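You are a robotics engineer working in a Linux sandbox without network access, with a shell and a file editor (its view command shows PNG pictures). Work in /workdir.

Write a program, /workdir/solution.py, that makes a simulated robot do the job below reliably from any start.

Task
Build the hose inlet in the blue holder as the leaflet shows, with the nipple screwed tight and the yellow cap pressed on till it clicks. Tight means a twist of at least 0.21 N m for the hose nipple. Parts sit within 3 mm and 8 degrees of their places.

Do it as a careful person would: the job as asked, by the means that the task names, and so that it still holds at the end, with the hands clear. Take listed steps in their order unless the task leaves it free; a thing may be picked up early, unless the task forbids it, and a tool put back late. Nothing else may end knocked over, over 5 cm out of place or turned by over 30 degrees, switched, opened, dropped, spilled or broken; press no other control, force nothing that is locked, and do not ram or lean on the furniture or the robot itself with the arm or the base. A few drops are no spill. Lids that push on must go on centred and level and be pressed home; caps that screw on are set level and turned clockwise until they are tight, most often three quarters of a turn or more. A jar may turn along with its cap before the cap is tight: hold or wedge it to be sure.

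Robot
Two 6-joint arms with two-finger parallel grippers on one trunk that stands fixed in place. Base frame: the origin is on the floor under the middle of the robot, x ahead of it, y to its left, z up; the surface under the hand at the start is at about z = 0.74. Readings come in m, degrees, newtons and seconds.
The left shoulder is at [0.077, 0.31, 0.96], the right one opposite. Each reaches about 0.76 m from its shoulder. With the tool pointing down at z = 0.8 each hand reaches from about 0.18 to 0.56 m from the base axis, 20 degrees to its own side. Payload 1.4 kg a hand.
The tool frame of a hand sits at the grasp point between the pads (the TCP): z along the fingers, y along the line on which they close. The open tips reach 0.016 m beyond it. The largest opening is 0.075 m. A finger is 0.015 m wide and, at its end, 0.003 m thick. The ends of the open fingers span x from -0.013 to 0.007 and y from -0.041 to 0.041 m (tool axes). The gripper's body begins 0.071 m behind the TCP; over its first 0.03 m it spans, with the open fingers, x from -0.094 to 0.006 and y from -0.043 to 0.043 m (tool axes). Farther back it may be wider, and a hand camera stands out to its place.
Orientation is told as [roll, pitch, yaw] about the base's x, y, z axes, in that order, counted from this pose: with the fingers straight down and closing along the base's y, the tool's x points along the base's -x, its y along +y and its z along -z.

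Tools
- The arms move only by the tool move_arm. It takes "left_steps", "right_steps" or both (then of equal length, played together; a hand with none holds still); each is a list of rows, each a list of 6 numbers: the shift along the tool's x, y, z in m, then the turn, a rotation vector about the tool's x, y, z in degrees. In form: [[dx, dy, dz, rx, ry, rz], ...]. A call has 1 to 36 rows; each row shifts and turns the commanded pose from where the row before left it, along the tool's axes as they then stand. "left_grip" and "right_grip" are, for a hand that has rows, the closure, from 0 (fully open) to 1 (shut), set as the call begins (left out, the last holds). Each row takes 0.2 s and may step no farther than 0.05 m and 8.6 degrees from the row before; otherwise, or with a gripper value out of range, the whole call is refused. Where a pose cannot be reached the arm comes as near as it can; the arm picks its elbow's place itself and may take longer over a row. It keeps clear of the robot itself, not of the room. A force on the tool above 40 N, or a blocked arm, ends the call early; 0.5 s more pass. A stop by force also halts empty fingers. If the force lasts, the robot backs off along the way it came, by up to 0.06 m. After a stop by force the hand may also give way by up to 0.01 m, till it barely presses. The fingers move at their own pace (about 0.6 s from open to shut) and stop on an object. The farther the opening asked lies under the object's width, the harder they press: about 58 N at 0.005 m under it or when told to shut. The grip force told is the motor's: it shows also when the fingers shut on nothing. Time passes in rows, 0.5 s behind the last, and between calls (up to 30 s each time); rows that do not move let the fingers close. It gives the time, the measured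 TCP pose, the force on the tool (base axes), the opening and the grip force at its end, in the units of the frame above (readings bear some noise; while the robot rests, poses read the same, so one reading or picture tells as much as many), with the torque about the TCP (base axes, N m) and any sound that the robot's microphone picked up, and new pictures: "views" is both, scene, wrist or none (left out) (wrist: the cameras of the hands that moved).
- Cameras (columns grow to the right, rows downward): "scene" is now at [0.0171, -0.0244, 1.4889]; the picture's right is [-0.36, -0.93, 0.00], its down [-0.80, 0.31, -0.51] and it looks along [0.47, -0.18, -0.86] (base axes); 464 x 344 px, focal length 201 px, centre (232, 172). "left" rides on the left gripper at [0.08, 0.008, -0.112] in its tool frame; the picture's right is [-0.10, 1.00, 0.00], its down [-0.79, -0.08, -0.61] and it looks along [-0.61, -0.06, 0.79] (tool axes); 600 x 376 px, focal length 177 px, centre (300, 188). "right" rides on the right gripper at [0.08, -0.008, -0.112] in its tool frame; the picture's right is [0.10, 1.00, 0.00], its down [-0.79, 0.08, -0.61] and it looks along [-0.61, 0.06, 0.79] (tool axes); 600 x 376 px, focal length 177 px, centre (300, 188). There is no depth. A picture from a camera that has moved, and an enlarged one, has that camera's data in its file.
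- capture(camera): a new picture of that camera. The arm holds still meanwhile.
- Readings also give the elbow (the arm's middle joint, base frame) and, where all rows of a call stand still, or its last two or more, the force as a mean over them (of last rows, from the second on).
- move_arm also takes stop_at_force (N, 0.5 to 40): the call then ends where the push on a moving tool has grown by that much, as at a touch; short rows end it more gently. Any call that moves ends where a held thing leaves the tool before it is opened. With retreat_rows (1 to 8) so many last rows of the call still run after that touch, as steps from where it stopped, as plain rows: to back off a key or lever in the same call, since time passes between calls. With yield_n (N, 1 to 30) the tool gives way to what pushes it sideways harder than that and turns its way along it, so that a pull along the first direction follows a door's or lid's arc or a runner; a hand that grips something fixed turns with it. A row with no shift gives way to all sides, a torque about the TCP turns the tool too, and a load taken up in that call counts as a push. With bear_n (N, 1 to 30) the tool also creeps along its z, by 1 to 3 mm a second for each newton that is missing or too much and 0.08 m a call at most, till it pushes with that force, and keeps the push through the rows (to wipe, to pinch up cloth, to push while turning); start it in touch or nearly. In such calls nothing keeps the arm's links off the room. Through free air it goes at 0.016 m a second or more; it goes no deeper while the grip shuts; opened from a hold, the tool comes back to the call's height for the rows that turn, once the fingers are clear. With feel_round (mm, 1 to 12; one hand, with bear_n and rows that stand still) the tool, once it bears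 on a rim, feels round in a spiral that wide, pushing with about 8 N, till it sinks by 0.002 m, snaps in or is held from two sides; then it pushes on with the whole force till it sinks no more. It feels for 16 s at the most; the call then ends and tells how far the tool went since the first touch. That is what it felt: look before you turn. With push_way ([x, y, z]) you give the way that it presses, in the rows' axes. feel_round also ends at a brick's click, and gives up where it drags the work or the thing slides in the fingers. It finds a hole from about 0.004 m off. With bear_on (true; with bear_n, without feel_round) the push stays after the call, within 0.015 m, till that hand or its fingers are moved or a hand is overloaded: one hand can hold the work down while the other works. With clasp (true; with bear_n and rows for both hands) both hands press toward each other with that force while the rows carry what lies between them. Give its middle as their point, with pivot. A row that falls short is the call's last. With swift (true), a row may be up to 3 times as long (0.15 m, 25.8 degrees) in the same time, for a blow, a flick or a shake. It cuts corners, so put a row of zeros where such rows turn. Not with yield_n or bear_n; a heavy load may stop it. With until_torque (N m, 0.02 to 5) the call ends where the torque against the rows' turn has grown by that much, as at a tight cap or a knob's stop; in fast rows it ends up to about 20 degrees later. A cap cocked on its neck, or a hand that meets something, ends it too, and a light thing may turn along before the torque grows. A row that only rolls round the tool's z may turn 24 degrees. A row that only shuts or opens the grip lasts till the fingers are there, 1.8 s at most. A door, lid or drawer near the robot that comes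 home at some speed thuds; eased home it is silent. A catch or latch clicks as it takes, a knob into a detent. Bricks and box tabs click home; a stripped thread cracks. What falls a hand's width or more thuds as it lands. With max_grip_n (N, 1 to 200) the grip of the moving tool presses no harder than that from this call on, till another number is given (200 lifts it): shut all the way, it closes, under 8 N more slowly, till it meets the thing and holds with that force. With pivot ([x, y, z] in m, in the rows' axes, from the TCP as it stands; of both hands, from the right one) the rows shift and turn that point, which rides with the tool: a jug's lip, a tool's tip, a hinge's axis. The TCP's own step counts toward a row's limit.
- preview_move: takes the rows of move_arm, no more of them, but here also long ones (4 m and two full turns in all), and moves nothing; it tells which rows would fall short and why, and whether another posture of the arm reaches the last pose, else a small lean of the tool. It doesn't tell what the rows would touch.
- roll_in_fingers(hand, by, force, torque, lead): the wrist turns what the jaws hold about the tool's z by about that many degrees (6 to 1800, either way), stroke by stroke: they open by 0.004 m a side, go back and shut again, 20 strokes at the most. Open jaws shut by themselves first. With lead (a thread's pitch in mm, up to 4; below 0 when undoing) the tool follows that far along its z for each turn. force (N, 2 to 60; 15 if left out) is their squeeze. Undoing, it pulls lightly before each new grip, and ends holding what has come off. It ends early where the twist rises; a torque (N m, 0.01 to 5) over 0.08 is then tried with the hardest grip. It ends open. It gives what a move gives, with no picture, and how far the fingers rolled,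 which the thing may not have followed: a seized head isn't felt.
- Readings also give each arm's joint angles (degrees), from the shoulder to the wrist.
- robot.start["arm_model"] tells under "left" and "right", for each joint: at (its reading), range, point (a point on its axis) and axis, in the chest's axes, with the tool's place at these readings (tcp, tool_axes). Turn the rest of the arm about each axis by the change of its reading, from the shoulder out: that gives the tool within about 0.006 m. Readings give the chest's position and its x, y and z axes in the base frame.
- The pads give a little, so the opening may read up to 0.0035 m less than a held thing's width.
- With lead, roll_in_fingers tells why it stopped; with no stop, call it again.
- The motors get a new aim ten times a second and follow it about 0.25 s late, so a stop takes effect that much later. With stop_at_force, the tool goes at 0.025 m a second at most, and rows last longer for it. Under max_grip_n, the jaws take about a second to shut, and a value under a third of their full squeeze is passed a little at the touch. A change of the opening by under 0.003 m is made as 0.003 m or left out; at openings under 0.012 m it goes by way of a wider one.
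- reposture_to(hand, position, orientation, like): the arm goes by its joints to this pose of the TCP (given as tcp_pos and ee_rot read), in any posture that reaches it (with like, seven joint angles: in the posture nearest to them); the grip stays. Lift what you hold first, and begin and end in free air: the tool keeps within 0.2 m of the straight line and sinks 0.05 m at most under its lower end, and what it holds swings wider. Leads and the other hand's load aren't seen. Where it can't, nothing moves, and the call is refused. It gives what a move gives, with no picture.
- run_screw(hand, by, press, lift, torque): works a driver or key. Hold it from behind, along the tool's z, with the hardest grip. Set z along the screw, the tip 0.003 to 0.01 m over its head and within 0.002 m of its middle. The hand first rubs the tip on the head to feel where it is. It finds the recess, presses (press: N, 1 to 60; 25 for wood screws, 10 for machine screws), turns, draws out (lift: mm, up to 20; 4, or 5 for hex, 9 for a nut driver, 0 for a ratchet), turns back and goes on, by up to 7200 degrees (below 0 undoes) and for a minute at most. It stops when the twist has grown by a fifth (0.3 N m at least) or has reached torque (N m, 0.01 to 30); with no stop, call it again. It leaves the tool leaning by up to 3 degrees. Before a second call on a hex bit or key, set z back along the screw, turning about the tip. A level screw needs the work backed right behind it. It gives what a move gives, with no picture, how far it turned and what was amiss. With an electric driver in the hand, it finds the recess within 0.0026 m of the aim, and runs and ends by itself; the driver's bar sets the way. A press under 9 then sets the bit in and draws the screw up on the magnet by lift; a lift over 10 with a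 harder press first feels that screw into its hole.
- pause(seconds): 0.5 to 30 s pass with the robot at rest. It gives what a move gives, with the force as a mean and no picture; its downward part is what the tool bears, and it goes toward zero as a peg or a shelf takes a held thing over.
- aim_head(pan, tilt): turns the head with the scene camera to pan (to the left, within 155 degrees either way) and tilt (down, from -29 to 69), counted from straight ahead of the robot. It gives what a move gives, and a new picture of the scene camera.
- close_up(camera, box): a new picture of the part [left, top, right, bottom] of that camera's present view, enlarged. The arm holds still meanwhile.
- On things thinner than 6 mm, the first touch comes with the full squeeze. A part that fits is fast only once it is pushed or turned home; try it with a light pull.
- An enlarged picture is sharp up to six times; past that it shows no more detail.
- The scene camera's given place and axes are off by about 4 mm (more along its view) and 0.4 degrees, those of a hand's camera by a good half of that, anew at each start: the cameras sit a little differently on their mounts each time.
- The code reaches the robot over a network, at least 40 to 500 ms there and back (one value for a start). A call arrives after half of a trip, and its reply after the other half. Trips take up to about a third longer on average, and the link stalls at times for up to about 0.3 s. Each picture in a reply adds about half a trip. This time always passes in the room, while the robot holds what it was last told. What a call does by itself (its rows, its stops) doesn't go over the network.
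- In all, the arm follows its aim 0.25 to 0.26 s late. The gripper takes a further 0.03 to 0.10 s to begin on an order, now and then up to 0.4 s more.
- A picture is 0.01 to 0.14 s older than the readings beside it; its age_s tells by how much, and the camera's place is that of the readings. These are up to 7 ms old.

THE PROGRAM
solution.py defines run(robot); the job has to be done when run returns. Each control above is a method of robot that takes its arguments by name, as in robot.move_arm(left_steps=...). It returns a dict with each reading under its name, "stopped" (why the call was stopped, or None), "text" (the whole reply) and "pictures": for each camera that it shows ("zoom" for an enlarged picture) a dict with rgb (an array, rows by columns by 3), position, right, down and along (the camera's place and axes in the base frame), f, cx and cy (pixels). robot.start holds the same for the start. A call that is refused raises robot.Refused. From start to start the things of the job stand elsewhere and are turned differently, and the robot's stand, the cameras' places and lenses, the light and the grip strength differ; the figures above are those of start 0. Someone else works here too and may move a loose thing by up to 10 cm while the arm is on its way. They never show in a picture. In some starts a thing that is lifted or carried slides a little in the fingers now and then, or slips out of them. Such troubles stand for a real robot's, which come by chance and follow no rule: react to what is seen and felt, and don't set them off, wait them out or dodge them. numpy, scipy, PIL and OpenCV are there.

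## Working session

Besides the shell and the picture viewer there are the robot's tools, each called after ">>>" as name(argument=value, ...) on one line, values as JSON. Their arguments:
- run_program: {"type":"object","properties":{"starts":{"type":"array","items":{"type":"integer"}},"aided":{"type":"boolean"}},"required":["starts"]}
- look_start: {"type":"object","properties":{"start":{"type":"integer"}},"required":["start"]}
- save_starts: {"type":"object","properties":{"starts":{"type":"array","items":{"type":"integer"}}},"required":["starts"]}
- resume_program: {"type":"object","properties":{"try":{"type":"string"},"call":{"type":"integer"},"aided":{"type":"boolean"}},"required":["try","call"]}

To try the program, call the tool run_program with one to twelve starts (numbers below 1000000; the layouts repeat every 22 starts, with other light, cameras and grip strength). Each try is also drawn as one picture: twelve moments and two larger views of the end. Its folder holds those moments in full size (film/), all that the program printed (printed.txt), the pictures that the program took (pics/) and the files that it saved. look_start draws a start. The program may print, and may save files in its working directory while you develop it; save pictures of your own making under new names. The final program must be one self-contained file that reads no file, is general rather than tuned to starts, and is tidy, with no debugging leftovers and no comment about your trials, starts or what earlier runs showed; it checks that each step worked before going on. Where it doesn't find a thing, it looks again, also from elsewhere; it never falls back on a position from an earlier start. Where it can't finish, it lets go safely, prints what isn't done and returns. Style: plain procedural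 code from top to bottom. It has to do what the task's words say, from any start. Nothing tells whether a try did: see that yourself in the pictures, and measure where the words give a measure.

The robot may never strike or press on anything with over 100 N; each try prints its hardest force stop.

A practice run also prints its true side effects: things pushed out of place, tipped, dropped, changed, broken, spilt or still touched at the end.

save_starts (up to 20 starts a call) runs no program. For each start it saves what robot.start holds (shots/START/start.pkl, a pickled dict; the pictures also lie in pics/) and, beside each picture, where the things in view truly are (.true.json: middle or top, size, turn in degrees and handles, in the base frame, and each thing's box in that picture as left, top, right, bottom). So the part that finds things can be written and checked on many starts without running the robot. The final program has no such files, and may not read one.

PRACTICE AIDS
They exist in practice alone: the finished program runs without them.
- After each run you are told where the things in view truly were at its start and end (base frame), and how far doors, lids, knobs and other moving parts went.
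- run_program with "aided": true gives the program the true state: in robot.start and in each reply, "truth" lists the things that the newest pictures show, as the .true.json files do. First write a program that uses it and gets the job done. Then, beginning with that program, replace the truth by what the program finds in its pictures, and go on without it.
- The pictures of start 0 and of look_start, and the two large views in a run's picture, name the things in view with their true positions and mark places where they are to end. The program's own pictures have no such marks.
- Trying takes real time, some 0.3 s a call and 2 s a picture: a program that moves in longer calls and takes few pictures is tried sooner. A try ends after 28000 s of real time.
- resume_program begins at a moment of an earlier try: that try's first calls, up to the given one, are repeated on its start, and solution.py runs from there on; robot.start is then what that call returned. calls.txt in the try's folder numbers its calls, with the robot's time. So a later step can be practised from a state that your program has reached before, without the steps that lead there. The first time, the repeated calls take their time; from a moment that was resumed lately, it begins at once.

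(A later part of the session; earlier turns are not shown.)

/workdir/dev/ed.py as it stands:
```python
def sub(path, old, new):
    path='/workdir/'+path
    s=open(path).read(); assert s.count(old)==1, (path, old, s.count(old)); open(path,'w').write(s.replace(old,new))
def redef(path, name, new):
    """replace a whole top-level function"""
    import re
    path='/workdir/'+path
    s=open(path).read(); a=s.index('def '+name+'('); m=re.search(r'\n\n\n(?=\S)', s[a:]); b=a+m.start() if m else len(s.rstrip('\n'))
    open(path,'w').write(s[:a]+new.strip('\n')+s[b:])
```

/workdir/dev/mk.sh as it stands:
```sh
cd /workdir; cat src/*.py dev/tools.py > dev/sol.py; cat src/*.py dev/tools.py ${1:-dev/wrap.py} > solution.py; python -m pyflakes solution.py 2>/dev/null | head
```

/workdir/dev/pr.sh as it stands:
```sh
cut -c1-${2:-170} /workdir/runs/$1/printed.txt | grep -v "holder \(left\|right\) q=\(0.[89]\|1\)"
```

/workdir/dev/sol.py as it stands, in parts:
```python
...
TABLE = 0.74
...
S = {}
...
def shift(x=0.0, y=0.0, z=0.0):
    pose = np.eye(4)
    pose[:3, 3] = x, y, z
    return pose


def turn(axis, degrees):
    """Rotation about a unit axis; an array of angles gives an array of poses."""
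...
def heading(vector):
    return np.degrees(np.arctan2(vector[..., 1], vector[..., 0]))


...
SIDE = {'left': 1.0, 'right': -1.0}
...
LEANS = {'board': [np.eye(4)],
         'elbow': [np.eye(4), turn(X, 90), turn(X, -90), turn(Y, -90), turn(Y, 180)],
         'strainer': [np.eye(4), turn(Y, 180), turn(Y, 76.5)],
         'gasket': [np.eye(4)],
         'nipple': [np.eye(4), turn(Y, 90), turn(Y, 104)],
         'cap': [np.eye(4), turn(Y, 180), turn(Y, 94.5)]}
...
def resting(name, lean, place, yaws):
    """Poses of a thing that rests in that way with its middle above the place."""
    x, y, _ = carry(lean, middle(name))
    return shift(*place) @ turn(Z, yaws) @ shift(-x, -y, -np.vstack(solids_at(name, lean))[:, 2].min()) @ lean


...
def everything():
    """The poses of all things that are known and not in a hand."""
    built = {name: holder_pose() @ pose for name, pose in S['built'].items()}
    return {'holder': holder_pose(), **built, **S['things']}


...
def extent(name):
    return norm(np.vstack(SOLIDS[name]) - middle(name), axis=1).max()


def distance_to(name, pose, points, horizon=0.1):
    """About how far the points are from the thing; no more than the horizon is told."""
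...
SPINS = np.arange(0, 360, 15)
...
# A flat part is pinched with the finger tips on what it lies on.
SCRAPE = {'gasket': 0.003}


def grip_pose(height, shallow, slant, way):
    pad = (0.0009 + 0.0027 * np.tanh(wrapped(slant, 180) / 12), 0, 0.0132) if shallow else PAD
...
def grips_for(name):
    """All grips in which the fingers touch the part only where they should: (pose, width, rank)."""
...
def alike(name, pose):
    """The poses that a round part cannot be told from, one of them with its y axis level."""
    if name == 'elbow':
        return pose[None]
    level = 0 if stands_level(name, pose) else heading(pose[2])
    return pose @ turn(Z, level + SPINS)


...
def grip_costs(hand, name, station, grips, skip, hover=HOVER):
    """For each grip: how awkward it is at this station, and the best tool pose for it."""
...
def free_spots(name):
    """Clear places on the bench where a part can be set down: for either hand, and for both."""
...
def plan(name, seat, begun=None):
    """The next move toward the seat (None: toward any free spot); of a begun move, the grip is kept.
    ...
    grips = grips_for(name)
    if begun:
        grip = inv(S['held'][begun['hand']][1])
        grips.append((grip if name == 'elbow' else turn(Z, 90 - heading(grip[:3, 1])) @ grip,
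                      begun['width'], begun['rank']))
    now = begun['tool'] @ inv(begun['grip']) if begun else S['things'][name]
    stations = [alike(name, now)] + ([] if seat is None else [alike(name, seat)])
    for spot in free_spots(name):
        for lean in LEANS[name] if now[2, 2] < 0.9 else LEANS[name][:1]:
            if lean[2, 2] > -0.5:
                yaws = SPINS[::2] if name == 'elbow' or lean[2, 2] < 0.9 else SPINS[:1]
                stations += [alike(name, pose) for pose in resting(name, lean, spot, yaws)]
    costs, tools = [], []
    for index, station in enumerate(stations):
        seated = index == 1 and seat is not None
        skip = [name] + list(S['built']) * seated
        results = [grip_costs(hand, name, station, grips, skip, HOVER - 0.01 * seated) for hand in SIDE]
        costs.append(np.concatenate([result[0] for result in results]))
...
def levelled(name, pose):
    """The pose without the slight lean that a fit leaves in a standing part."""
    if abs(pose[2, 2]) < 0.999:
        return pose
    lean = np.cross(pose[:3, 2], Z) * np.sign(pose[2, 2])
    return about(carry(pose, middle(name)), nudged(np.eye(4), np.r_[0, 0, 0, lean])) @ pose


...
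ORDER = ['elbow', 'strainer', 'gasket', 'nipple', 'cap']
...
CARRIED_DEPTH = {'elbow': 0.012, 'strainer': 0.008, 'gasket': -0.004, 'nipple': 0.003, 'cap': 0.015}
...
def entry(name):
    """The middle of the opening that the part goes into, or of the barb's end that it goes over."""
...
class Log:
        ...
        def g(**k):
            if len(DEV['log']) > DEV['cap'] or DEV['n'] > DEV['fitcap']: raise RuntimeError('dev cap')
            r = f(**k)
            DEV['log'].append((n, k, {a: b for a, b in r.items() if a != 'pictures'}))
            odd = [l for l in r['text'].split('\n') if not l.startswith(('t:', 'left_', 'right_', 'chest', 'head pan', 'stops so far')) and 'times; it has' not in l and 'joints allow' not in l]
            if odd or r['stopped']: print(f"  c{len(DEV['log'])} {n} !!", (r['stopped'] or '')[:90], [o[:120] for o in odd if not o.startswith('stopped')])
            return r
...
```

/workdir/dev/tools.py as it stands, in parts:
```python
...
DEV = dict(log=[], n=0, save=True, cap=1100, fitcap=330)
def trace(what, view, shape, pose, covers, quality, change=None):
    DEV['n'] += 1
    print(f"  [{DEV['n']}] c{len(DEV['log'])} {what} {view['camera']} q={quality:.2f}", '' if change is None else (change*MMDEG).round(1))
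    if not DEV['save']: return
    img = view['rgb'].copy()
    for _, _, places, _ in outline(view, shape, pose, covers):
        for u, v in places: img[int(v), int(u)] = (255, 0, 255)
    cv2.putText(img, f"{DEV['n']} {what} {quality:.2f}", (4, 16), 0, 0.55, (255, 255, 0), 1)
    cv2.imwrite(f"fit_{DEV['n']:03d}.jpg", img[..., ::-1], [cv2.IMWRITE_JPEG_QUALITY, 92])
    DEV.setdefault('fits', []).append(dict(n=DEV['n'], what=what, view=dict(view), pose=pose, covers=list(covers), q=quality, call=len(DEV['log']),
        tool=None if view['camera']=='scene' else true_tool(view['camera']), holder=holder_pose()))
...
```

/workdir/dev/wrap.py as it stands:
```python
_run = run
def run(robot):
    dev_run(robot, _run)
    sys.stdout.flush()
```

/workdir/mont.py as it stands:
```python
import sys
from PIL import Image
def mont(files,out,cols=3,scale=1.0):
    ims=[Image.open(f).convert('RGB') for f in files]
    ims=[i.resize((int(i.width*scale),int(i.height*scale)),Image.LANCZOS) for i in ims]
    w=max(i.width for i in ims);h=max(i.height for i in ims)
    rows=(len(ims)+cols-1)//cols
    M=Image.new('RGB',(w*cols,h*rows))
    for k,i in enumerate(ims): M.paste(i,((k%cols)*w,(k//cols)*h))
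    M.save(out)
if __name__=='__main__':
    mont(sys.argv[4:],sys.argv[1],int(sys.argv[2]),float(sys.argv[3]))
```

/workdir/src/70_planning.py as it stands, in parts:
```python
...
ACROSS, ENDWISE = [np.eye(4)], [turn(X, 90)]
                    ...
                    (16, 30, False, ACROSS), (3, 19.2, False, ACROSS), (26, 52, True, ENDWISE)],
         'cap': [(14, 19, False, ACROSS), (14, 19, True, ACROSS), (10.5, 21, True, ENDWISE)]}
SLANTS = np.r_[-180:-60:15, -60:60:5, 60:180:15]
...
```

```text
  c685 depth 0.001: off [-0.8 -0.5 -0.8  0.1  0.2  0.1] lead [ 0.6  0.3 -1.2  0.1 -0.2  0.1] F [-1.3, 1.1, 0.2] M [-0.01, 0.03, 0.01] gap 0.0187 grip 10.7
  c688 depth 0.005: off [-0.9  0.5 -4.1  0.   0.1  0.2] lead [ 2.2 -1.  -1.7 -0.  -0.5 -0. ] F [1.2, 0.1, -0.2] M [0.01, 0.02, 0.02] gap 0.0187 grip 10.3
  c691 depth 0.009: off [ -0.8   0.7 -10.4   0.1  -0.1   0.1] lead [ 3.5 -1.8 -0.7 -0.3 -0.6 -0.1] F [-0.1, -0.3, 0.1] M [0.0, 0.03, -0.03] gap 0.0187 grip 10.3
  c694 depth 0.013: off [  0.1  -0.2 -11.1   0.   -0.3   0.1] lead [ 3.2 -1.2 -3.5 -0.2 -0.6 -0.1] F [-0.8, 0.3, 0.5] M [0.03, 0.0, 0.0] gap 0.0187 grip 10.1
  c697 depth 0.017: off [  0.9  -0.4 -15.1  -0.   -0.4   0.1] lead [ 1.3 -0.6 -5.5 -0.1 -0.  -0.2] F [-0.6, 0.1, 1.2] M [0.03, -0.01, 0.0] gap 0.0187 grip 10.8
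  [223] c705 holder left q=0.97 [-0.6  0.9 -0.3  0.1  0.1  0.1]
  [224] c706 inlet left q=0.93 [-0.1 -0.6 -0.   0.  -0.  -0.7]
  [225] c707 fitted cap left q=0.98 [ 0.  -0.4 68.7  0.1 -0.2  2.9]
c707 NOTE cap seated leans False
c707 NOTE inlet_grip left tilt 10.0 sweep 0
  [226] c710 holder left q=0.97 [-0.7 -0.8  0.3 -0.1 -0.  -0.2]
  [227] c711 inlet left q=0.91 [ 0.3 -0.7 -0.   0.1 -0.  -0.6]
  [228] c715 holder left q=0.96 [-0.1  0.2 -0.1 -0.1  0.   0.1]
    pr 0 F [1.4, -1.2, 1.0] astray [ 0.8  0.1  1.7 -0.  -0.3 -0.1]
    pr 3 F [2.1, -1.3, 3.3] astray [ 0.8  0.7  0.2  0.1 -0.2  0.1]
    pr 6 F [0.8, -0.4, 5.5] astray [ 1.  -0.4  0.9 -0.1 -0.4  0. ]
  c722 move_arm !!  ['heard: snap']
    pr 10 F [-0.4, 1.0, 7.7] astray [ 1.1 -1.   0.6 -0.1 -0.4  0.2]
  [229] c728 holder left q=0.95 [-3.   1.1 -0.7  0.5  0.4 -0.1]
  [230] c729 inlet left q=0.91 [-0.6 -0.5 -0.   0.  -0.  -0.4]
  [231] c730 fitted cap left q=1.00 [-0.4 -0.4 68.2  0.5 -0.3  2.4]
c730 NOTE cap seated leans False
Done: cap pressed on
STATE 0 call 730
cpu 79.8

start 15: the program ran to its end; ended at 921 s after 561 calls; force stops 0; side effects: none; picture: runs/038_start15/film.png
truly, at the start (base frame, m): inlet elbow middle [0.4, -0.145, 0.761], turned -104.0 degrees; mesh strainer middle [0.55, -0.044, 0.747], turned -58.0 degrees; fibre gasket middle [0.337, 0.251, 0.761], turned -106.0 degrees; hose nipple middle [0.501, 0.036, 0.754], turned -94.0 degrees; dust cap middle [0.458, -0.214, 0.75], turned -129.0 degrees; inlet parts board middle [0.337, 0.251, 0.751], turned -106.0 degrees; leaflet middle [0.725, 0.011, 0.873], turned -78.0 degrees
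truly, at the end (base frame, m): inlet elbow middle [0.45, 0.037, 0.781], turned -92.0 degrees; fibre gasket middle [0.45, 0.051, 0.792], turned -56.0 degrees; hose nipple middle [0.45, 0.05, 0.819], turned -176.0 degrees; dust cap middle [0.45, 0.05, 0.838], turned -37.0 degrees; inlet parts board middle [0.337, 0.251, 0.751], turned -106.0 degrees
.   0.  -0.1 -0.1 -0.8]
  [155] c513 inlet right q=0.90 [ 0.4 -0.1 -0.   0.   0.  -2.1]
  c513 line_up 0.0090: off [-0.8  1.5  1.7 -0.  -0.3  0.4] lead [ 0.5 -1.  -6.2 -0.4  0.2  0. ] F [0.1, 0.4, -0.2] M [-0.02, 0.04, -0.02] gap 0.0186 grip 9.4
  [156] c516 holder right q=0.95 [ 0.2 -0.1  0.2  0.1  0.1 -0. ]
  [157] c517 held cap right q=0.97 [-0.  -0.  -0.1 -0.1  0.2 -0.6]
  [158] c518 inlet right q=0.90 [ 0.2 -0.1 -0.   0.  -0.  -2.1]
  c518 line_up 0.0030: off [-0.6 -0.1  0.  -0.3  0.2  0.3] lead [ 0.8 -1.4 -5.6 -0.5  0.  -0.2] F [0.0, 0.0, -0.1] M [-0.04, 0.0, -0.03] gap 0.0186 grip 8.5
  c519 depth 0.001: off [-0.6  0.5 -1.  -0.3  0.3  0.1] lead [ 1.2 -2.  -4.1 -0.4 -0.2 -0.1] F [1.7, 1.8, 0.5] M [-0.01, -0.01, 0.02] gap 0.0186 grip 9.6
  c522 depth 0.005: off [ 0.5 -0.6 -5.4 -0.2  0.2 -0.1] lead [ 0.9 -2.5 -4.2 -0.3 -0.3 -0.2] F [-0.5, 0.2, 0.8] M [0.02, 0.0, 0.0] gap 0.0186 grip 9.3
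  c525 depth 0.009: off [ -0.2  -0.2 -11.4   0.1   0.3   0.1] lead [ 0.9 -2.  -2.2 -0.3 -0.4 -0.3] F [-0.2, -0.1, -0.1] M [0.01, -0.02, -0.04] gap 0.0186 grip 9.4
  c527 depth 0.013: off [ -0.1  -0.1 -12.3   0.2   0.3   0.1] lead [ 1.1 -1.8 -2.8 -0.3 -0.4 -0.3] F [-0.2, 0.2, -0.6] M [-0.01, 0.04, 0.01] gap 0.0186 grip 9.1
  c529 depth 0.017: off [ -0.1   0.1 -16.3   0.3   0.1   0. ] lead [ 1.1 -1.9 -2.8 -0.5 -0.4 -0.3] F [1.9, 2.3, 0.4] M [-0.01, 0.0, 0.0] gap 0.0186 grip 8.9
  [159] c536 holder right q=0.93 [-0.3  1.4  0.5  0.  -0.1  0.2]
  [160] c537 inlet right q=0.95 [ 0.4 -0.4 -0.   0.  -0.  -1.7]
  [161] c538 fitted cap right q=1.00 [ 0.5 -0.1 69.4  0.4  0.4  0.5]
c538 NOTE cap seated leans False
c538 NOTE inlet_grip left tilt 10.0 sweep 0
  [162] c543 holder left q=0.99 [ 0.6  0.6  0.1  0.1 -0.  -0.1]
  [163] c544 inlet left q=0.97 [ 0.5 -0.1 -0.  -0.   0.2 -1.9]
  [164] c547 holder left q=0.98 [-0.8 -0.8 -0.  -0.   0.1 -0.1]
    pr 0 F [0.9, -0.8, 0.3] astray [ 0.5 -0.4  0.6  0.2  0.   0.2]
    pr 3 F [0.9, 0.6, 3.2] astray [-0.4 -1.9 -0.4  0.  -0.3  0.1]
    pr 6 F [3.7, -3.1, 5.6] astray [ 0.7 -0.   0.5 -0.1 -0.5  0.3]
    pr 10 F [-1.8, -0.5, 8.5] astray [ 0.3 -1.5  0.9 -0.1 -0.4  0.2]
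  c553 move_arm !!  ['heard: snap']
    pr 14 F [-2.1, 1.8, 12.2] astray [ 0.3 -1.6  1.2 -0.2 -0.8  0.2]
  [165] c558 holder left q=0.94 [-2.7  1.2 -0.5  0.2  0.4  0.1]
  [166] c559 inlet left q=0.85 [ 0.2 -0.  -0.   0.  -0.  -1.8]
  [167] c560 fitted cap left q=1.00 [-0.6 -0.9 68.6  0.7 -0.4 -1.2]
c560 NOTE cap seated leans False
Done: cap pressed on
STATE 0 call 560
cpu 65.1
```

```bash
cd /workdir; python - <<'E'
import sys; sys.path.insert(0,'dev')
from ed import *
sub('dev/tools.py', "def trace(what,", """_print = print
def print(*a):
    caller = sys._getframe(1).f_code.co_name
    if 'robot' in S:
        with open('trace.txt', 'a') as f: _print(*a, file=f)
    if 'robot' not in S or not (caller.startswith('trace') or caller in ('g', 'save_state')): _print(*a)
def trace(what,""")
E
echo 'f=/workdir/runs/$1/trace.txt; [ -f $f ] || f=/workdir/runs/$1/printed.txt; cut -c1-${2:-170} $f | grep -v "holder \(left\|right\) q=\(0.[89]\|1\)"' > dev/pr.sh
grep -n "Trying\|Given\|!!\|Error\|tightened\|Letting" runs/038_*/printed.txt | grep -v start8 | cut -c1-200; sh dev/pr.sh 038_start8 | sed -n '/STATE 4/,$p' | head -30
```

```text
runs/038_start10/printed.txt:243:The nipple is tightened to about 0.40 N m.
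runs/038_start10/printed.txt:284:  c496 move_arm !!  ['heard: snap']
runs/038_start11/printed.txt:265:The nipple is tightened to about 0.43 N m.
runs/038_start11/printed.txt:310:  c636 move_arm !!  ['heard: snap']
runs/038_start12/printed.txt:234:The nipple is tightened to about 0.46 N m.
runs/038_start12/printed.txt:275:  c480 move_arm !!  ['heard: snap']
runs/038_start13/printed.txt:245:The nipple is tightened to about 0.43 N m.
runs/038_start13/printed.txt:295:  c512 move_arm !!  ['heard: snap']
runs/038_start14/printed.txt:89:Trying again: the strainer cannot be lined up
runs/038_start14/printed.txt:160:Trying again: the gasket cannot be lined up
runs/038_start14/printed.txt:327:The nipple is tightened to about 0.43 N m.
runs/038_start14/printed.txt:388:  c722 move_arm !!  ['heard: snap']
runs/038_start15/printed.txt:130:  c240 move_arm !! stopped in row 7 (left hand): the held thing left the tool; the commanded pose is now the  []
runs/038_start15/printed.txt:131:Trying again: the nipple slipped from the fingers
runs/038_start15/printed.txt:261:The nipple is tightened to about 0.39 N m.
runs/038_start15/printed.txt:303:  c553 move_arm !!  ['heard: snap']
runs/038_start3/printed.txt:32:  c60 move_arm !! stopped in row 9 (right hand): the held thing left the tool; the commanded pose is now the []
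runs/038_start3/printed.txt:33:Trying again: the elbow slipped from the fingers
runs/038_start3/printed.txt:158:  c348 move_arm !! stopped in row 10 (right hand): the held thing left the tool; the commanded pose is now th []
runs/038_start3/printed.txt:159:Trying again: the nipple slipped from the fingers
runs/038_start3/printed.txt:179:  c397 move_arm !! stopped in row 8 (right hand): the held thing left the tool; the commanded pose is now the []
runs/038_start3/printed.txt:180:Trying again: the nipple slipped from the fingers
runs/038_start3/printed.txt:327:The nipple is tightened to about 0.41 N m.
runs/038_start3/printed.txt:372:  c731 move_arm !!  ['heard: snap']
runs/038_start5/printed.txt:238:The nipple is tightened to about 0.40 N m.
runs/038_start5/printed.txt:279:  c520 move_arm !!  ['heard: snap']
runs/038_start6/printed.txt:70:Trying again: the strainer cannot be seen against the holder
runs/038_start6/printed.txt:91:Trying again: the strainer cannot be seen against the holder
runs/038_start6/printed.txt:305:The nipple is tightened to about 0.40 N m.
runs/038_start6/printed.txt:347:  c683 move_arm !!  ['heard: snap']
runs/038_start7/printed.txt:135:Trying again: the hand does not get to the nipple
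runs/038_start7/printed.txt:261:The nipple is tightened to about 0.39 N m.
runs/038_start7/printed.txt:299:  c567 move_arm !!  ['heard: snap']
runs/038_start9/printed.txt:260:The nipple is tightened to about 0.42 N m.
runs/038_start9/printed.txt:299:  c576 move_arm !!  ['heard: snap']
STATE 4 call 87
  plan strainer cost 0.7 st 1/2 rank 0 slant 15 from [ 0.396 -0.131  0.767] tilt 15 to [ 0.501 -0.05   0.821] tilt 15
  [40] c90 strainer right q=0.97 [-1.8 -1.2 -0.1  0.5  0.2  2. ]
  [41] c93 strainer right q=0.88 [-0.1  0.8  0.2  0.2  0.2 -1.1]
  c97 at grip: off [ 0.3 -0.4  0.   0.2  0.1 -0. ] lead [-1.6  0.3 -2.5  0.   0.5  0. ] F [-0.1, -0.1, 1.0] M [0.0, 0.01, 0.0] gap 0.0308 grip 0.0
  c98 gripped: off [-0.4 -0.4 -0.8  0.2  0.2 -0.2] lead [-0.9  0.3 -1.6 -0.   0.4  0.2] F [0.3, -0.8, -0.2] M [-0.03, -0.02, 0.0] gap 0.0167 grip 13.1
  c101 move_arm !! stopped in row 6 (right hand): the held thing left the tool; the commanded pose is now the []
Trying again: the strainer slipped from the fingers
  [42] c104 board scene q=0.81 
  [43] c105 gasket scene q=0.84 
  [44] c105 nipple scene q=0.80 
  [45] c107 strainer scene q=0.93 
  [46] c107 cap scene q=0.99 
  [47] c109 sought strainer right q=0.97 
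  [48] c110 sought strainer right q=0.95 
  plan strainer cost 0.7 st 1/2 rank 0 slant 15 from [ 0.393 -0.132  0.767] tilt 15 to [ 0.501 -0.05   0.821] tilt 15
  [49] c113 strainer right q=0.96 [-0.2  1.2  0.1  0.5  0.1  1.2]
  [50] c116 strainer right q=0.89 [-0.  -0.8 -0.1  0.2  0.2 -0.3]
  c127 at grip: off [ 0.2 -0.1 -0.3 -0.4  0.1  0.2] lead [ 0.9 -0.1  1.8  0.1 -0.4 -0. ] F [0.7, -0.2, 0.0] M [0.01, -0.02, 0.03] gap 0.0312 grip 0.0
  c128 gripped: off [ 0.9 -0.4  0.6 -0.3 -0.2  0.3] lead [ 0.1  0.3  0.9  0.  -0.  -0.1] F [-1.3, -0.7, 0.7] M [-0.01, -0.01, -0.02] gap 0.0167 grip 13.3
  [51] c132 held strainer right q=0.84 [ 0.  -0.2 -0.1  0.1  0.7  0.1]
  c133 move_arm !! stopped in row 6 (right hand): the held thing left the tool; the commanded pose is now the []
Trying again: the strainer slipped from the fingers
  [52] c136 board scene q=0.81 
  [53] c137 gasket scene q=0.84 
  [54] c138 nipple scene q=0.87 
  [55] c139 cap scene q=0.99 
  [56] c140 strainer scene q=0.96 
  [57] c142 sought strainer right q=0.87 
  [58] c143 sought strainer right q=0.91 
```

```bash
cd /workdir; grep -h -B8 "held strainer" runs/038_start*/printed.txt | grep gripped | cut -c1-20,150-230; python mont.py /tmp/m.png 3 0.7 runs/038_start8/fit_049.jpg runs/038_start8/fit_050.jpg runs/038_start8/fit_051.jpg runs/038_start8/fit_056.jpg runs/038_start8/fit_057.jpg runs/038_start8/fit_058.jpg
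```

```text
  c99 gripped: off [
  c144 gripped: off 
  c101 gripped: off 2
  c100 gripped: off 8.1
  c107 gripped: off 
  c209 gripped: off 
  c99 gripped: off [
  c180 gripped: off .3
  c207 gripped: off 
  c102 gripped: off 
  c106 gripped: off 6.3
  c149 gripped: off 1
  c201 gripped: off 2
  c112 gripped: off .5
  c128 gripped: off 13.3
  c136 gripped: off 
```

View /tmp/m.png

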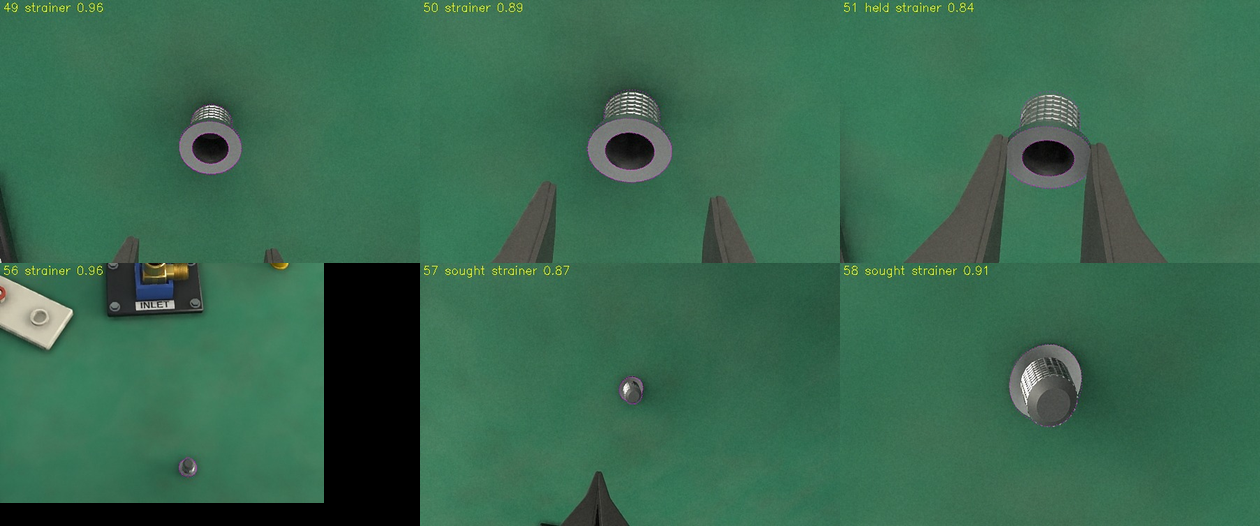

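```bash
cd /workdir; for r in runs/038_start*; do echo $r $(grep -B3 "held strainer" $r/printed.txt | grep gripped | sed 's/.*gap/gap/'); done
```

```text
runs/038_start10 gap 0.0171 grip 11.7
runs/038_start11 gap 0.0174 grip 8.8
runs/038_start12 gap 0.0173 grip 9.2
runs/038_start13 gap 0.0175 grip 8.1
runs/038_start14 gap 0.0168 grip 8.2 gap 0.0175 grip 8.2
runs/038_start15 gap 0.0167 grip 7.3
runs/038_start3 gap 0.0167 grip 12.3 gap 0.0171 grip 8.0
runs/038_start5 gap 0.0168 grip 11.1
runs/038_start6 gap 0.0175 grip 6.3 gap 0.0173 grip 10.1 gap 0.0175 grip 6.2
runs/038_start7 gap 0.0173 grip 12.5
runs/038_start8 gap 0.0167 grip 13.3
runs/038_start9 gap 0.0172 grip 14.0
```

```bash
cd /workdir; sh dev/mk.sh; cat > dev/exp22.py <<'E'
import sys; sys.path.insert(0,'dev')
from sol import *
import time
d=pickle.load(open('runs/038_start8/log.pkl','rb'))
S.update(pickle.load(open('runs/038_start8/state_4.pkl','rb')))
f=[f for f in d['fits'] if f['n']==58][0]
name='strainer'
S['things'][name]=levelled(name,f['pose']); print(f['pose'])
grips=grips_for(name)
def show(pose, skip=[name]):
  for hand in SIDE:
    c,t=grip_costs(hand,name,alike(name,pose),grips,skip)
    print('  ',hand,[(g[2],round(float(np.degrees(np.arctan2(-g[0][2,0],-g[0][2,2])))),round(float(x),1)) for g,x in zip(grips,c) if np.isfinite(x)])
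show(S['things'][name])
spot=free_spots(name)[0]
for pose in resting(name,LEANS[name][2],spot,SPINS[::4]): print(spot); show(pose)
t=time.time(); plan(name, entry(name)@shift(z=-0.008)); print(time.time()-t)
E
python dev/exp22.py 2>&1 | cut -c1-420
```

```text
[[-0.285 -0.956  0.063  0.28 ]
 [-0.953  0.29   0.086 -0.071]
 [-0.101 -0.036 -0.994  0.754]
 [ 0.     0.     0.     1.   ]]
   left [(1, -180, 0.6), (1, -165, 13.7), (1, 135, 1.4), (1, 150, 0.7), (1, 165, 0.4), (2, -180, 1.1), (2, -165, 2.5), (2, -150, 3.3), (2, -135, 2.1), (2, 135, 2.0), (2, 150, 1.3), (2, 165, 1.0)]
   right [(1, -180, 0.6), (1, -165, 13.8), (1, 150, 0.7), (1, 165, 0.3), (2, -180, 1.0), (2, -165, 2.5), (2, -150, 4.0), (2, -135, 3.0), (2, 150, 1.3), (2, 165, 0.9)]
[ 0.36 -0.18  0.74]
   left [(0, 90, 1.6)]
   right [(0, 45, 1.2), (0, 50, 0.6), (0, 55, 0.4), (0, 60, 0.2), (0, 75, 0.0), (0, 90, 0.1), (1, 40, 2.0), (1, 45, 1.2), (1, 50, 0.8), (1, 55, 0.5), (1, 60, 0.4), (2, 45, 1.8), (2, 50, 1.4), (2, 55, 1.1), (2, 60, 1.0), (2, 75, 0.8), (3, 0, 2.7)]
[ 0.36 -0.18  0.74]
   left [(0, -60, 1.1), (0, -55, 1.1), (0, -40, 2.7), (0, -35, 2.5), (0, -30, 4.8), (0, 40, 4.2), (0, 45, 2.0), (0, 50, 1.3), (0, 55, 1.2), (0, 60, 1.2), (0, 75, 1.5), (1, 40, 3.3), (1, 45, 2.6), (1, 50, 2.0), (2, -35, 3.2), (2, -30, 17.5), (2, 40, 15.5), (2, 45, 3.3), (2, 50, 2.5), (2, 55, 2.7), (2, 75, 2.4)]
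   right [(0, 50, 1.0), (0, 55, 0.4), (0, 60, 0.2), (0, 75, 0.0), (0, 90, 0.1), (0, 105, 0.9), (0, 120, 3.3), (1, 50, 2.4), (1, 55, 0.5), (1, 60, 0.4), (2, 50, 2.8), (2, 55, 1.1), (2, 60, 1.0), (2, 75, 0.8), (2, 105, 2.1), (2, 120, 17.2), (3, 0, 2.3)]
[ 0.36 -0.18  0.74]
   left [(0, -55, 1.4), (0, -50, 1.4), (0, -45, 2.3), (0, -40, 14.1), (0, -35, 16.8), (2, -50, 1.9), (2, -45, 2.1), (2, -40, 2.7), (2, -35, 3.8), (2, -30, 5.0)]
   right [(0, -105, 0.5), (0, -90, 0.1), (0, -75, 0.0), (0, -60, 0.2), (0, -55, 0.4), (0, -50, 1.2), (0, -45, 2.4), (0, -40, 14.3), (0, -35, 17.2), (0, 40, 14.6), (0, 45, 3.6), (0, 50, 1.6), (0, 55, 1.0), (0, 60, 0.8), (0, 75, 0.1), (0, 90, 0.2), (0, 105, 1.1), (1, -90, 0.3), (1, 40, 1.4), (1, 45, 1.1), (1, 50, 0.8), (1, 55, 0.6), (1, 60, 0.4), (2, -105, 1.3), (2, -90, 0.9), (2, -50, 1.5), (2, -45, 2.0), (2, -40, 2.9
[ 0.36 -0.18  0.74]
   left [(0, -60, 1.1), (0, -55, 1.2)]
   right [(0, -105, 0.7), (0, -90, 0.1), (0, -75, 0.0), (0, -60, 0.2), (0, -55, 0.5), (0, -50, 2.8), (1, -90, 0.3), (2, -105, 1.6), (2, -90, 0.9), (2, -50, 15.1), (3, 0, 2.2)]
[ 0.36 -0.18  0.74]
   left [(0, -105, 1.7), (0, 90, 1.5), (0, 120, 2.6), (2, -105, 2.5), (2, 120, 3.5)]
   right [(0, -105, 15.3), (0, -90, 0.1), (0, -75, 0.0), (0, -60, 0.2), (0, -55, 0.5), (0, -50, 1.3), (0, -45, 2.5), (0, -40, 14.5), (0, -35, 17.5), (1, -90, 0.3), (2, -90, 0.9), (2, -50, 1.6), (2, -45, 2.2), (2, -40, 3.1), (2, -35, 4.3), (2, -30, 5.9)]
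[ 0.36 -0.18  0.74]
   left [(0, 105, 1.1), (0, 120, 2.7), (2, 105, 2.2), (2, 120, 16.5), (3, 0, 3.4)]
   right [(0, -105, 1.0), (0, -90, 0.2), (0, -75, 0.1), (0, -60, 0.4), (0, -55, 0.7), (0, -50, 1.1), (0, -45, 1.7), (0, 40, 0.8), (0, 45, 0.6), (0, 50, 0.4), (0, 55, 0.3), (0, 60, 0.2), (0, 75, 0.0), (0, 90, 0.1), (0, 105, 0.8), (0, 120, 3.0), (1, -90, 0.4), (1, 40, 1.0), (1, 45, 0.8), (1, 50, 0.6), (1, 55, 0.5), (1, 60, 0.4), (2, -105, 2.2), (2, -90, 1.0), (2, -50, 1.7), (2, -45, 2.2), (2, -40, 3.1), (2, 40, 1.6), (
Traceback (most recent call last):
  File "/workdir/dev/exp22.py", line 17, in <module>
    t=time.time(); plan(name, entry(name)@shift(z=-0.008)); print(time.time()-t)
                   ~~~~^^^^^^^^^^^^^^^^^^^^^^^^^^^^^^^^^^^
  File "/workdir/dev/sol.py", line 1144, in plan
    raise Trouble('there is no way to take the ' + name)
sol.Trouble: there is no way to take the strainer
```

```bash
cd /workdir; nproc; python - <<'E'
import sys; sys.path.insert(0,'dev')
from ed import *
sub('src/70_planning.py', """        for lean in LEANS[name] if now[2, 2] < 0.9 else LEANS[name][:1]:
""", """        for lean in LEANS[name] + TIPPED.get(name, []) if now[2, 2] < 0.9 else LEANS[name][:1]:
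""")
sub('src/70_planning.py', """SCRAPE = {'gasket': 0.003}
""", """SCRAPE = {'gasket': 0.003}
# Leans from which a part that is let go falls onto its side.
TIPPED = {'strainer': [turn(Y, 105)]}
""")
E
sh dev/mk.sh; cat > dev/plantest.py <<'E'
import sys, os; os.environ['OMP_NUM_THREADS']='1'; os.environ['OPENBLAS_NUM_THREADS']='1'; sys.path.insert(0,'dev')
import sol
from sol import *
from multiprocessing import Pool
K={'elbow':4,'strainer':4,'gasket':3,'nipple':2,'cap':1}
def one(a):
    run,name,li,seed=a
    rng=np.random.default_rng(seed)
    S.clear(); S.update(pickle.load(open(f'runs/{run}/state_{K[name]}.pkl','rb'))); S['failed']=[]
    if name=='elbow': S['built']={}
    S['things'].pop(name,None)
    while True:
        p=np.array([rng.uniform(0.27,0.66),rng.uniform(-0.42,0.33),TABLE])
        if min(distance_to(o,q,p[None]+0.005*Z)[0] for o,q in everything().items())>extent(name)*0.8: break
    S['things'][name]=resting(name,LEANS[name][li],p,np.array([rng.uniform(0,360)]))[0]
    out=[]
    sol.trace_plan=lambda n,total,*a: out.append(total)
    t=time.process_time()
    try: plan(name,entry(name)@shift(z=-CARRIED_DEPTH[name]))
    except Trouble: out.append(np.inf)
    return run,name,li,p[:2].round(2),round(float(heading(S['things'][name][:3,2 if name!='elbow' else 0]))),round(out[0],1),round(time.process_time()-t,1)
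if __name__=='__main__':
    runs=['038_start3','038_start5','038_start12','038_start14']
    names=sys.argv[2:] or ORDER
    jobs=[(runs[k%4],n,li,k*100+li) for n in names for li in range(len(LEANS[n])) for k in range(int(sys.argv[1]))]
    with Pool() as P: R=P.map(one,jobs,1)
    for n in names:
        for li in range(len(LEANS[n])):
            r=[x for x in R if x[1]==n and x[2]==li]
            print(n,li,'costs',[float(x[5]) for x in r],'cpu max',max(x[6] for x in r))
            for x in r:
                if np.isinf(x[5]): print('     FAIL',x)
E
time python dev/plantest.py 12
```

```text
2
elbow 0 costs [2.9, 6.1, 2.4, 3.4, 1.2, 1.9, 0.1, 1.0, 1.2, 6.1, 1.3, 1.1] cpu max 9.3
elbow 1 costs [9.9, 6.7, inf, 8.9, 27.5, inf, 5.8, 5.9, 7.3, 10.2, 10.6, 5.9] cpu max 13.1
     FAIL ('038_start12', 'elbow', 1, array([ 0.66, -0.02]), 176, inf, 9.3)
     FAIL ('038_start5', 'elbow', 1, array([0.66, 0.06]), 151, inf, 9.5)
elbow 2 costs [9.0, 8.3, 6.1, 6.4, 10.0, 8.8, 9.0, 5.9, inf, 7.7, 6.6, 9.0] cpu max 11.6
     FAIL ('038_start3', 'elbow', 2, array([ 0.66, -0.11]), 35, inf, 8.1)
elbow 3 costs [9.9, 6.1, 5.8, 6.6, 7.5, 7.5, 9.4, 9.2, 10.0, 8.6, 8.4, 5.9] cpu max 11.8
elbow 4 costs [inf, inf, inf, inf, 12.7, inf, inf, inf, inf, inf, inf, 12.1] cpu max 12.3
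     FAIL ('038_start3', 'elbow', 4, array([ 0.64, -0.04]), 171, inf, 7.9)
     FAIL ('038_start5', 'elbow', 4, array([0.6, 0.1]), -102, inf, 8.4)
     FAIL ('038_start12', 'elbow', 4, array([0.48, 0.19]), 43, inf, 8.5)
     FAIL ('038_start14', 'elbow', 4, array([0.49, 0.25]), -42, inf, 10.8)
     FAIL ('038_start5', 'elbow', 4, array([ 0.28, -0.4 ]), 34, inf, 8.8)
     FAIL ('038_start12', 'elbow', 4, array([ 0.36, -0.42]), -177, inf, 8.3)
     FAIL ('038_start14', 'elbow', 4, array([0.54, 0.2 ]), -25, inf, 12.2)
     FAIL ('038_start3', 'elbow', 4, array([0.6, 0.1]), 170, inf, 8.5)
     FAIL ('038_start5', 'elbow', 4, array([0.38, 0.05]), -5, inf, 9.8)
     FAIL ('038_start12', 'elbow', 4, array([ 0.27, -0.32]), -130, inf, 8.8)
strainer 0 costs [1.5, 2.9, 2.7, 1.6, 1.4, 1.5, 0.1, 1.0, 1.3, 2.5, 0.9, 1.0] cpu max 0.9
strainer 1 costs [12.3, 13.5, 15.0, 12.2, 12.3, 13.8, 13.9, 13.4, 12.3, 12.6, 13.3, 13.0] cpu max 9.5
strainer 2 costs [3.7, 3.8, 7.7, 8.5, 6.2, 3.7, 4.6, 6.8, 9.8, 6.3, 5.1, 6.4] cpu max 9.2
gasket 0 costs [1.6, 2.8, 2.7, 1.6, 1.4, 1.5, 0.1, 1.0, 1.3, 2.5, 0.9, 1.0] cpu max 0.4
nipple 0 costs [1.7, 2.8, 2.6, 1.6, 1.3, 1.5, 0.1, 1.0, 1.3, 2.9, 0.9, 1.1] cpu max 1.5
nipple 1 costs [9.2, 10.8, 6.4, 6.0, 7.4, 6.9, 6.2, 10.7, 7.0, 6.9, 6.6, 10.4] cpu max 11.1
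nipple 2 costs [9.0, 9.3, 9.4, 12.8, 9.3, 9.2, 9.1, 10.1, 17.1, 9.1, 9.2, 9.3] cpu max 11.6
cap 0 costs [1.5, 2.8, 2.5, 1.6, 1.5, 1.6, 0.1, 1.1, 1.5, 3.5, 0.9, 1.1] cpu max 1.3
cap 1 costs [inf, inf, inf, inf, inf, inf, inf, inf, inf, inf, inf, inf] cpu max 4.2
     FAIL ('038_start3', 'cap', 1, array([0.47, 0.29]), 52, inf, 2.8)
     FAIL ('038_start5', 'cap', 1, array([ 0.64, -0.15]), -77, inf, 3.4)
     FAIL ('038_start12', 'cap', 1, array([ 0.66, -0.02]), 176, inf, 4.1)
     FAIL ('038_start14', 'cap', 1, array([ 0.43, -0.27]), 125, inf, 4.0)
     FAIL ('038_start3', 'cap', 1, array([0.29, 0.22]), -32, inf, 3.1)
     FAIL ('038_start5', 'cap', 1, array([0.66, 0.06]), 151, inf, 3.5)
     FAIL ('038_start12', 'cap', 1, array([ 0.59, -0.42]), -119, inf, 4.2)
     FAIL ('038_start14', 'cap', 1, array([0.63, 0.3 ]), -75, inf, 4.2)
     FAIL ('038_start3', 'cap', 1, array([ 0.3, -0.2]), 90, inf, 3.0)
     FAIL ('038_start5', 'cap', 1, array([0.55, 0.28]), 127, inf, 3.5)
     FAIL ('038_start12', 'cap', 1, array([ 0.51, -0.41]), 68, inf, 4.2)
     FAIL ('038_start14', 'cap', 1, array([ 0.62, -0.37]), -67, inf, 3.8)
cap 2 costs [10.8, 7.8, 7.5, 10.8, 8.9, 8.6, 10.6, 9.8, 14.5, 9.3, 7.3, 9.8] cpu max 4.5
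real	8m24.486s
user	16m33.920s
sys	0m3.557s
```

```bash
cd /workdir; python - <<'E'
import sys; sys.path.insert(0,'dev')
from ed import *
sub('src/70_planning.py', """        for lean in LEANS[name] + TIPPED.get(name, []) if now[2, 2] < 0.9 else LEANS[name][:1]:
            if lean[2, 2] > -0.5:
""", """        for lean in LEANS[name] + TIPPED.get(name, []) if now[2, 2] < 0.9 else LEANS[name][:1]:
            if lean[2, 2] > now[2, 2] - 0.5 and (lean[2, 2] > -0.9 or name == 'elbow'):
""")
sub('src/70_planning.py', "TIPPED = {'strainer': [turn(Y, 105)]}", "TIPPED = {'strainer': [turn(Y, 105)], 'cap': [turn(Y, 115)]}")
sub('src/70_planning.py', "(14, 19, True, ACROSS), (10.5, 21, True, ENDWISE)]}", "(14, 19, True, ACROSS), (1, 21.8, True, ACROSS),\n                 (10.5, 21, True, ENDWISE)]}")
E
sh dev/mk.sh; sh dev/pr.sh 038_start14 190 | sed -n '/STATE 4/,/Trying/p' | grep -v "held\|inlet"; sh dev/pr.sh 038_start14 190 | sed -n '/STATE 3/,/Trying/p' | grep -v "held\|inlet"
```

```text
STATE 4 call 94
  plan strainer cost 0.2 st 1/2 rank 0 slant 5 from [0.306 0.078 0.767] tilt 5 to [0.452 0.049 0.821] tilt 5
  [39] c99 strainer left q=0.98 [-1.7 -0.5  0.2 -0.1 -0.1 -0.8]
  [40] c102 strainer left q=0.92 [ 0.1 -0.5 -0.4 -0.1 -0.3  0.2]
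  c106 at grip: off [-0.1 -0.3 -0.1  0.2  0.1  0.1] lead [-1.1  1.4 -2.3  0.2  0.2 -0.1] F [0.1, -1.7, 0.8] M [0.0, 0.03, -0.01] gap 0.0316 grip 0.0
  c107 gripped: off [-0.9  1.  -1.9  0.3  0.2  0.1] lead [-0.3  0.1 -0.5  0.1  0.1 -0.1] F [0.2, -0.3, 0.9] M [0.01, 0.0, -0.02] gap 0.0168 grip 8.2
  c121 line_up 0.0090: off [ 0.6 -0.2  0.1 -0.   0.2  0.1] lead [-0.8  1.3 -0.8  0.  -0.   0. ] F [-1.8, 2.6, 0.0] M [-0.01, -0.03, -0.02] gap 0.0168 grip 8.4
  c135 line_up -0.0054: off [ 1.4 -0.2 -0.4 -0.2 -0.3  0.1] lead [-1.1  0.8  0.5 -0.2  0.1 -0.1] F [-0.6, -0.5, -0.4] M [0.0, -0.01, -0.03] gap 0.0168 grip 7.9
  c149 line_up -0.0054: off [ 1.6 -1.4  0.2 -0.6 -0.2  0. ] lead [-2.1  1.2 -1.3 -0.1  0.3  0. ] F [-0.8, 0.6, 0.4] M [-0.02, -0.01, 0.03] gap 0.0168 grip 7.9
  c159 line_up -0.0054: off [ 2.  -1.   0.2 -0.4 -0.3  0.1] lead [-1.4  0.8  1.5 -0.3 -0.1 -0. ] F [-1.1, 0.1, 0.0] M [-0.03, -0.03, -0.03] gap 0.0168 grip 8.6
  c165 line_up -0.0054: off [ 1.1 -0.6  0.2 -0.4 -0.2  0.1] lead [-1.3  0.1  1.4 -0.4 -0.1 -0. ] F [0.7, 0.7, 0.2] M [-0.03, 0.0, 0.03] gap 0.0168 grip 8.1
  c173 line_up -0.0054: off [ 1.1 -0.9 -0.7 -0.4 -0.5  0.1] lead [-1.   0.2  2.2 -0.3 -0.1 -0. ] F [3.8, -2.2, -0.3] M [-0.01, 0.03, -0.05] gap 0.0168 grip 8.1
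  c180 line_up -0.0054: off [ 0.6 -1.6  0.1 -0.8 -0.1  0.2] lead [-1.4  0.6  1.  -0.1 -0.1 -0.1] F [1.4, 0.3, 0.3] M [0.01, 0.0, -0.01] gap 0.0168 grip 8.5
Trying again: the strainer cannot be lined up
STATE 3 call 249
  plan gasket cost 0.7 st 1/2 rank 0 slant 5 from [0.373 0.231 0.775] tilt 5 to [0.452 0.049 0.821] tilt 5
  [88] c252 gasket left q=1.00 [-1.2  1.4 -0.5  0.   0.2  1.1]
  [89] c255 gasket left q=1.00 [-0.1 -0.  -0.3  0.2  0.4  1.2]
  c258 at grip: off [ 0.1  0.2  0.   0.1  0.  -0.1] lead [-0.3 -0.6 -0.9 -0.4 -0.1  0.1] F [-1.1, 0.5, 0.6] M [0.05, 0.0, 0.01] gap 0.0316 grip 0.0
  c259 gripped: off [ 0.5  0.1  0.1 -0.3 -0.1  0.1] lead [-0.8 -0.4 -1.   0.   0.  -0.1] F [-0.6, -0.1, -0.1] M [-0.01, 0.01, -0.01] gap 0.0172 grip 10.6
  c273 line_up 0.0106: off [ 1.2 -0.3  1.1 -0.6  0.2  0.1] lead [-1.9 -0.  -2.   0.1  0.5 -0.3] F [-4.0, 3.1, -0.3] M [0.02, 0.01, -0.01] gap 0.0175 grip 7.5
  c285 line_up 0.0046: off [ 1.6 -0.5 -0.8 -0.2  0.  -0.2] lead [-1.  -0.4  3.6 -0.3 -0.  -0.1] F [0.4, 0.5, -1.4] M [-0.01, 0.04, -0.01] gap 0.0175 grip 7.2
  c292 line_up 0.0046: off [ 1.2 -1.3  0.5 -0.2  0.  -0.2] lead [-1.9  1.2  0.2 -0.1  0.3 -0. ] F [0.3, -0.8, -0.4] M [-0.03, 0.02, -0.02] gap 0.0175 grip 7.7
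  c304 line_up 0.0046: off [ 1.2 -1.8  0.  -0.3  0.1 -0.3] lead [-1.3  1.  -1.1 -0.1 -0.   0. ] F [0.1, -0.2, -0.7] M [0.02, -0.01, 0.01] gap 0.0175 grip 7.8
  c311 line_up 0.0046: off [ 1.  -1.4 -0.9 -0.3 -0.1 -0.2] lead [-0.8  0.7  1.8 -0.2 -0.2  0.1] F [-2.0, 1.0, -0.2] M [0.0, 0.01, -0.01] gap 0.0175 grip 7.0
  c324 line_up 0.0046: off [ 1.  -1.5  0.5 -0.3 -0.1 -0.2] lead [-0.2  0.7  2.2 -0.1 -0.3  0.1] F [-1.0, 1.2, -0.9] M [0.01, 0.01, 0.0] gap 0.0175 grip 6.7
  c328 line_up 0.0046: off [ 1.1 -0.8  0.2 -0.1 -0.2 -0.2] lead [-0.8  1.7  2.2  0.1 -0.2  0.1] F [1.3, 0.2, 0.3] M [0.0, 0.03, 0.02] gap 0.0175 grip 7.0
Trying again: the gasket cannot be lined up
```

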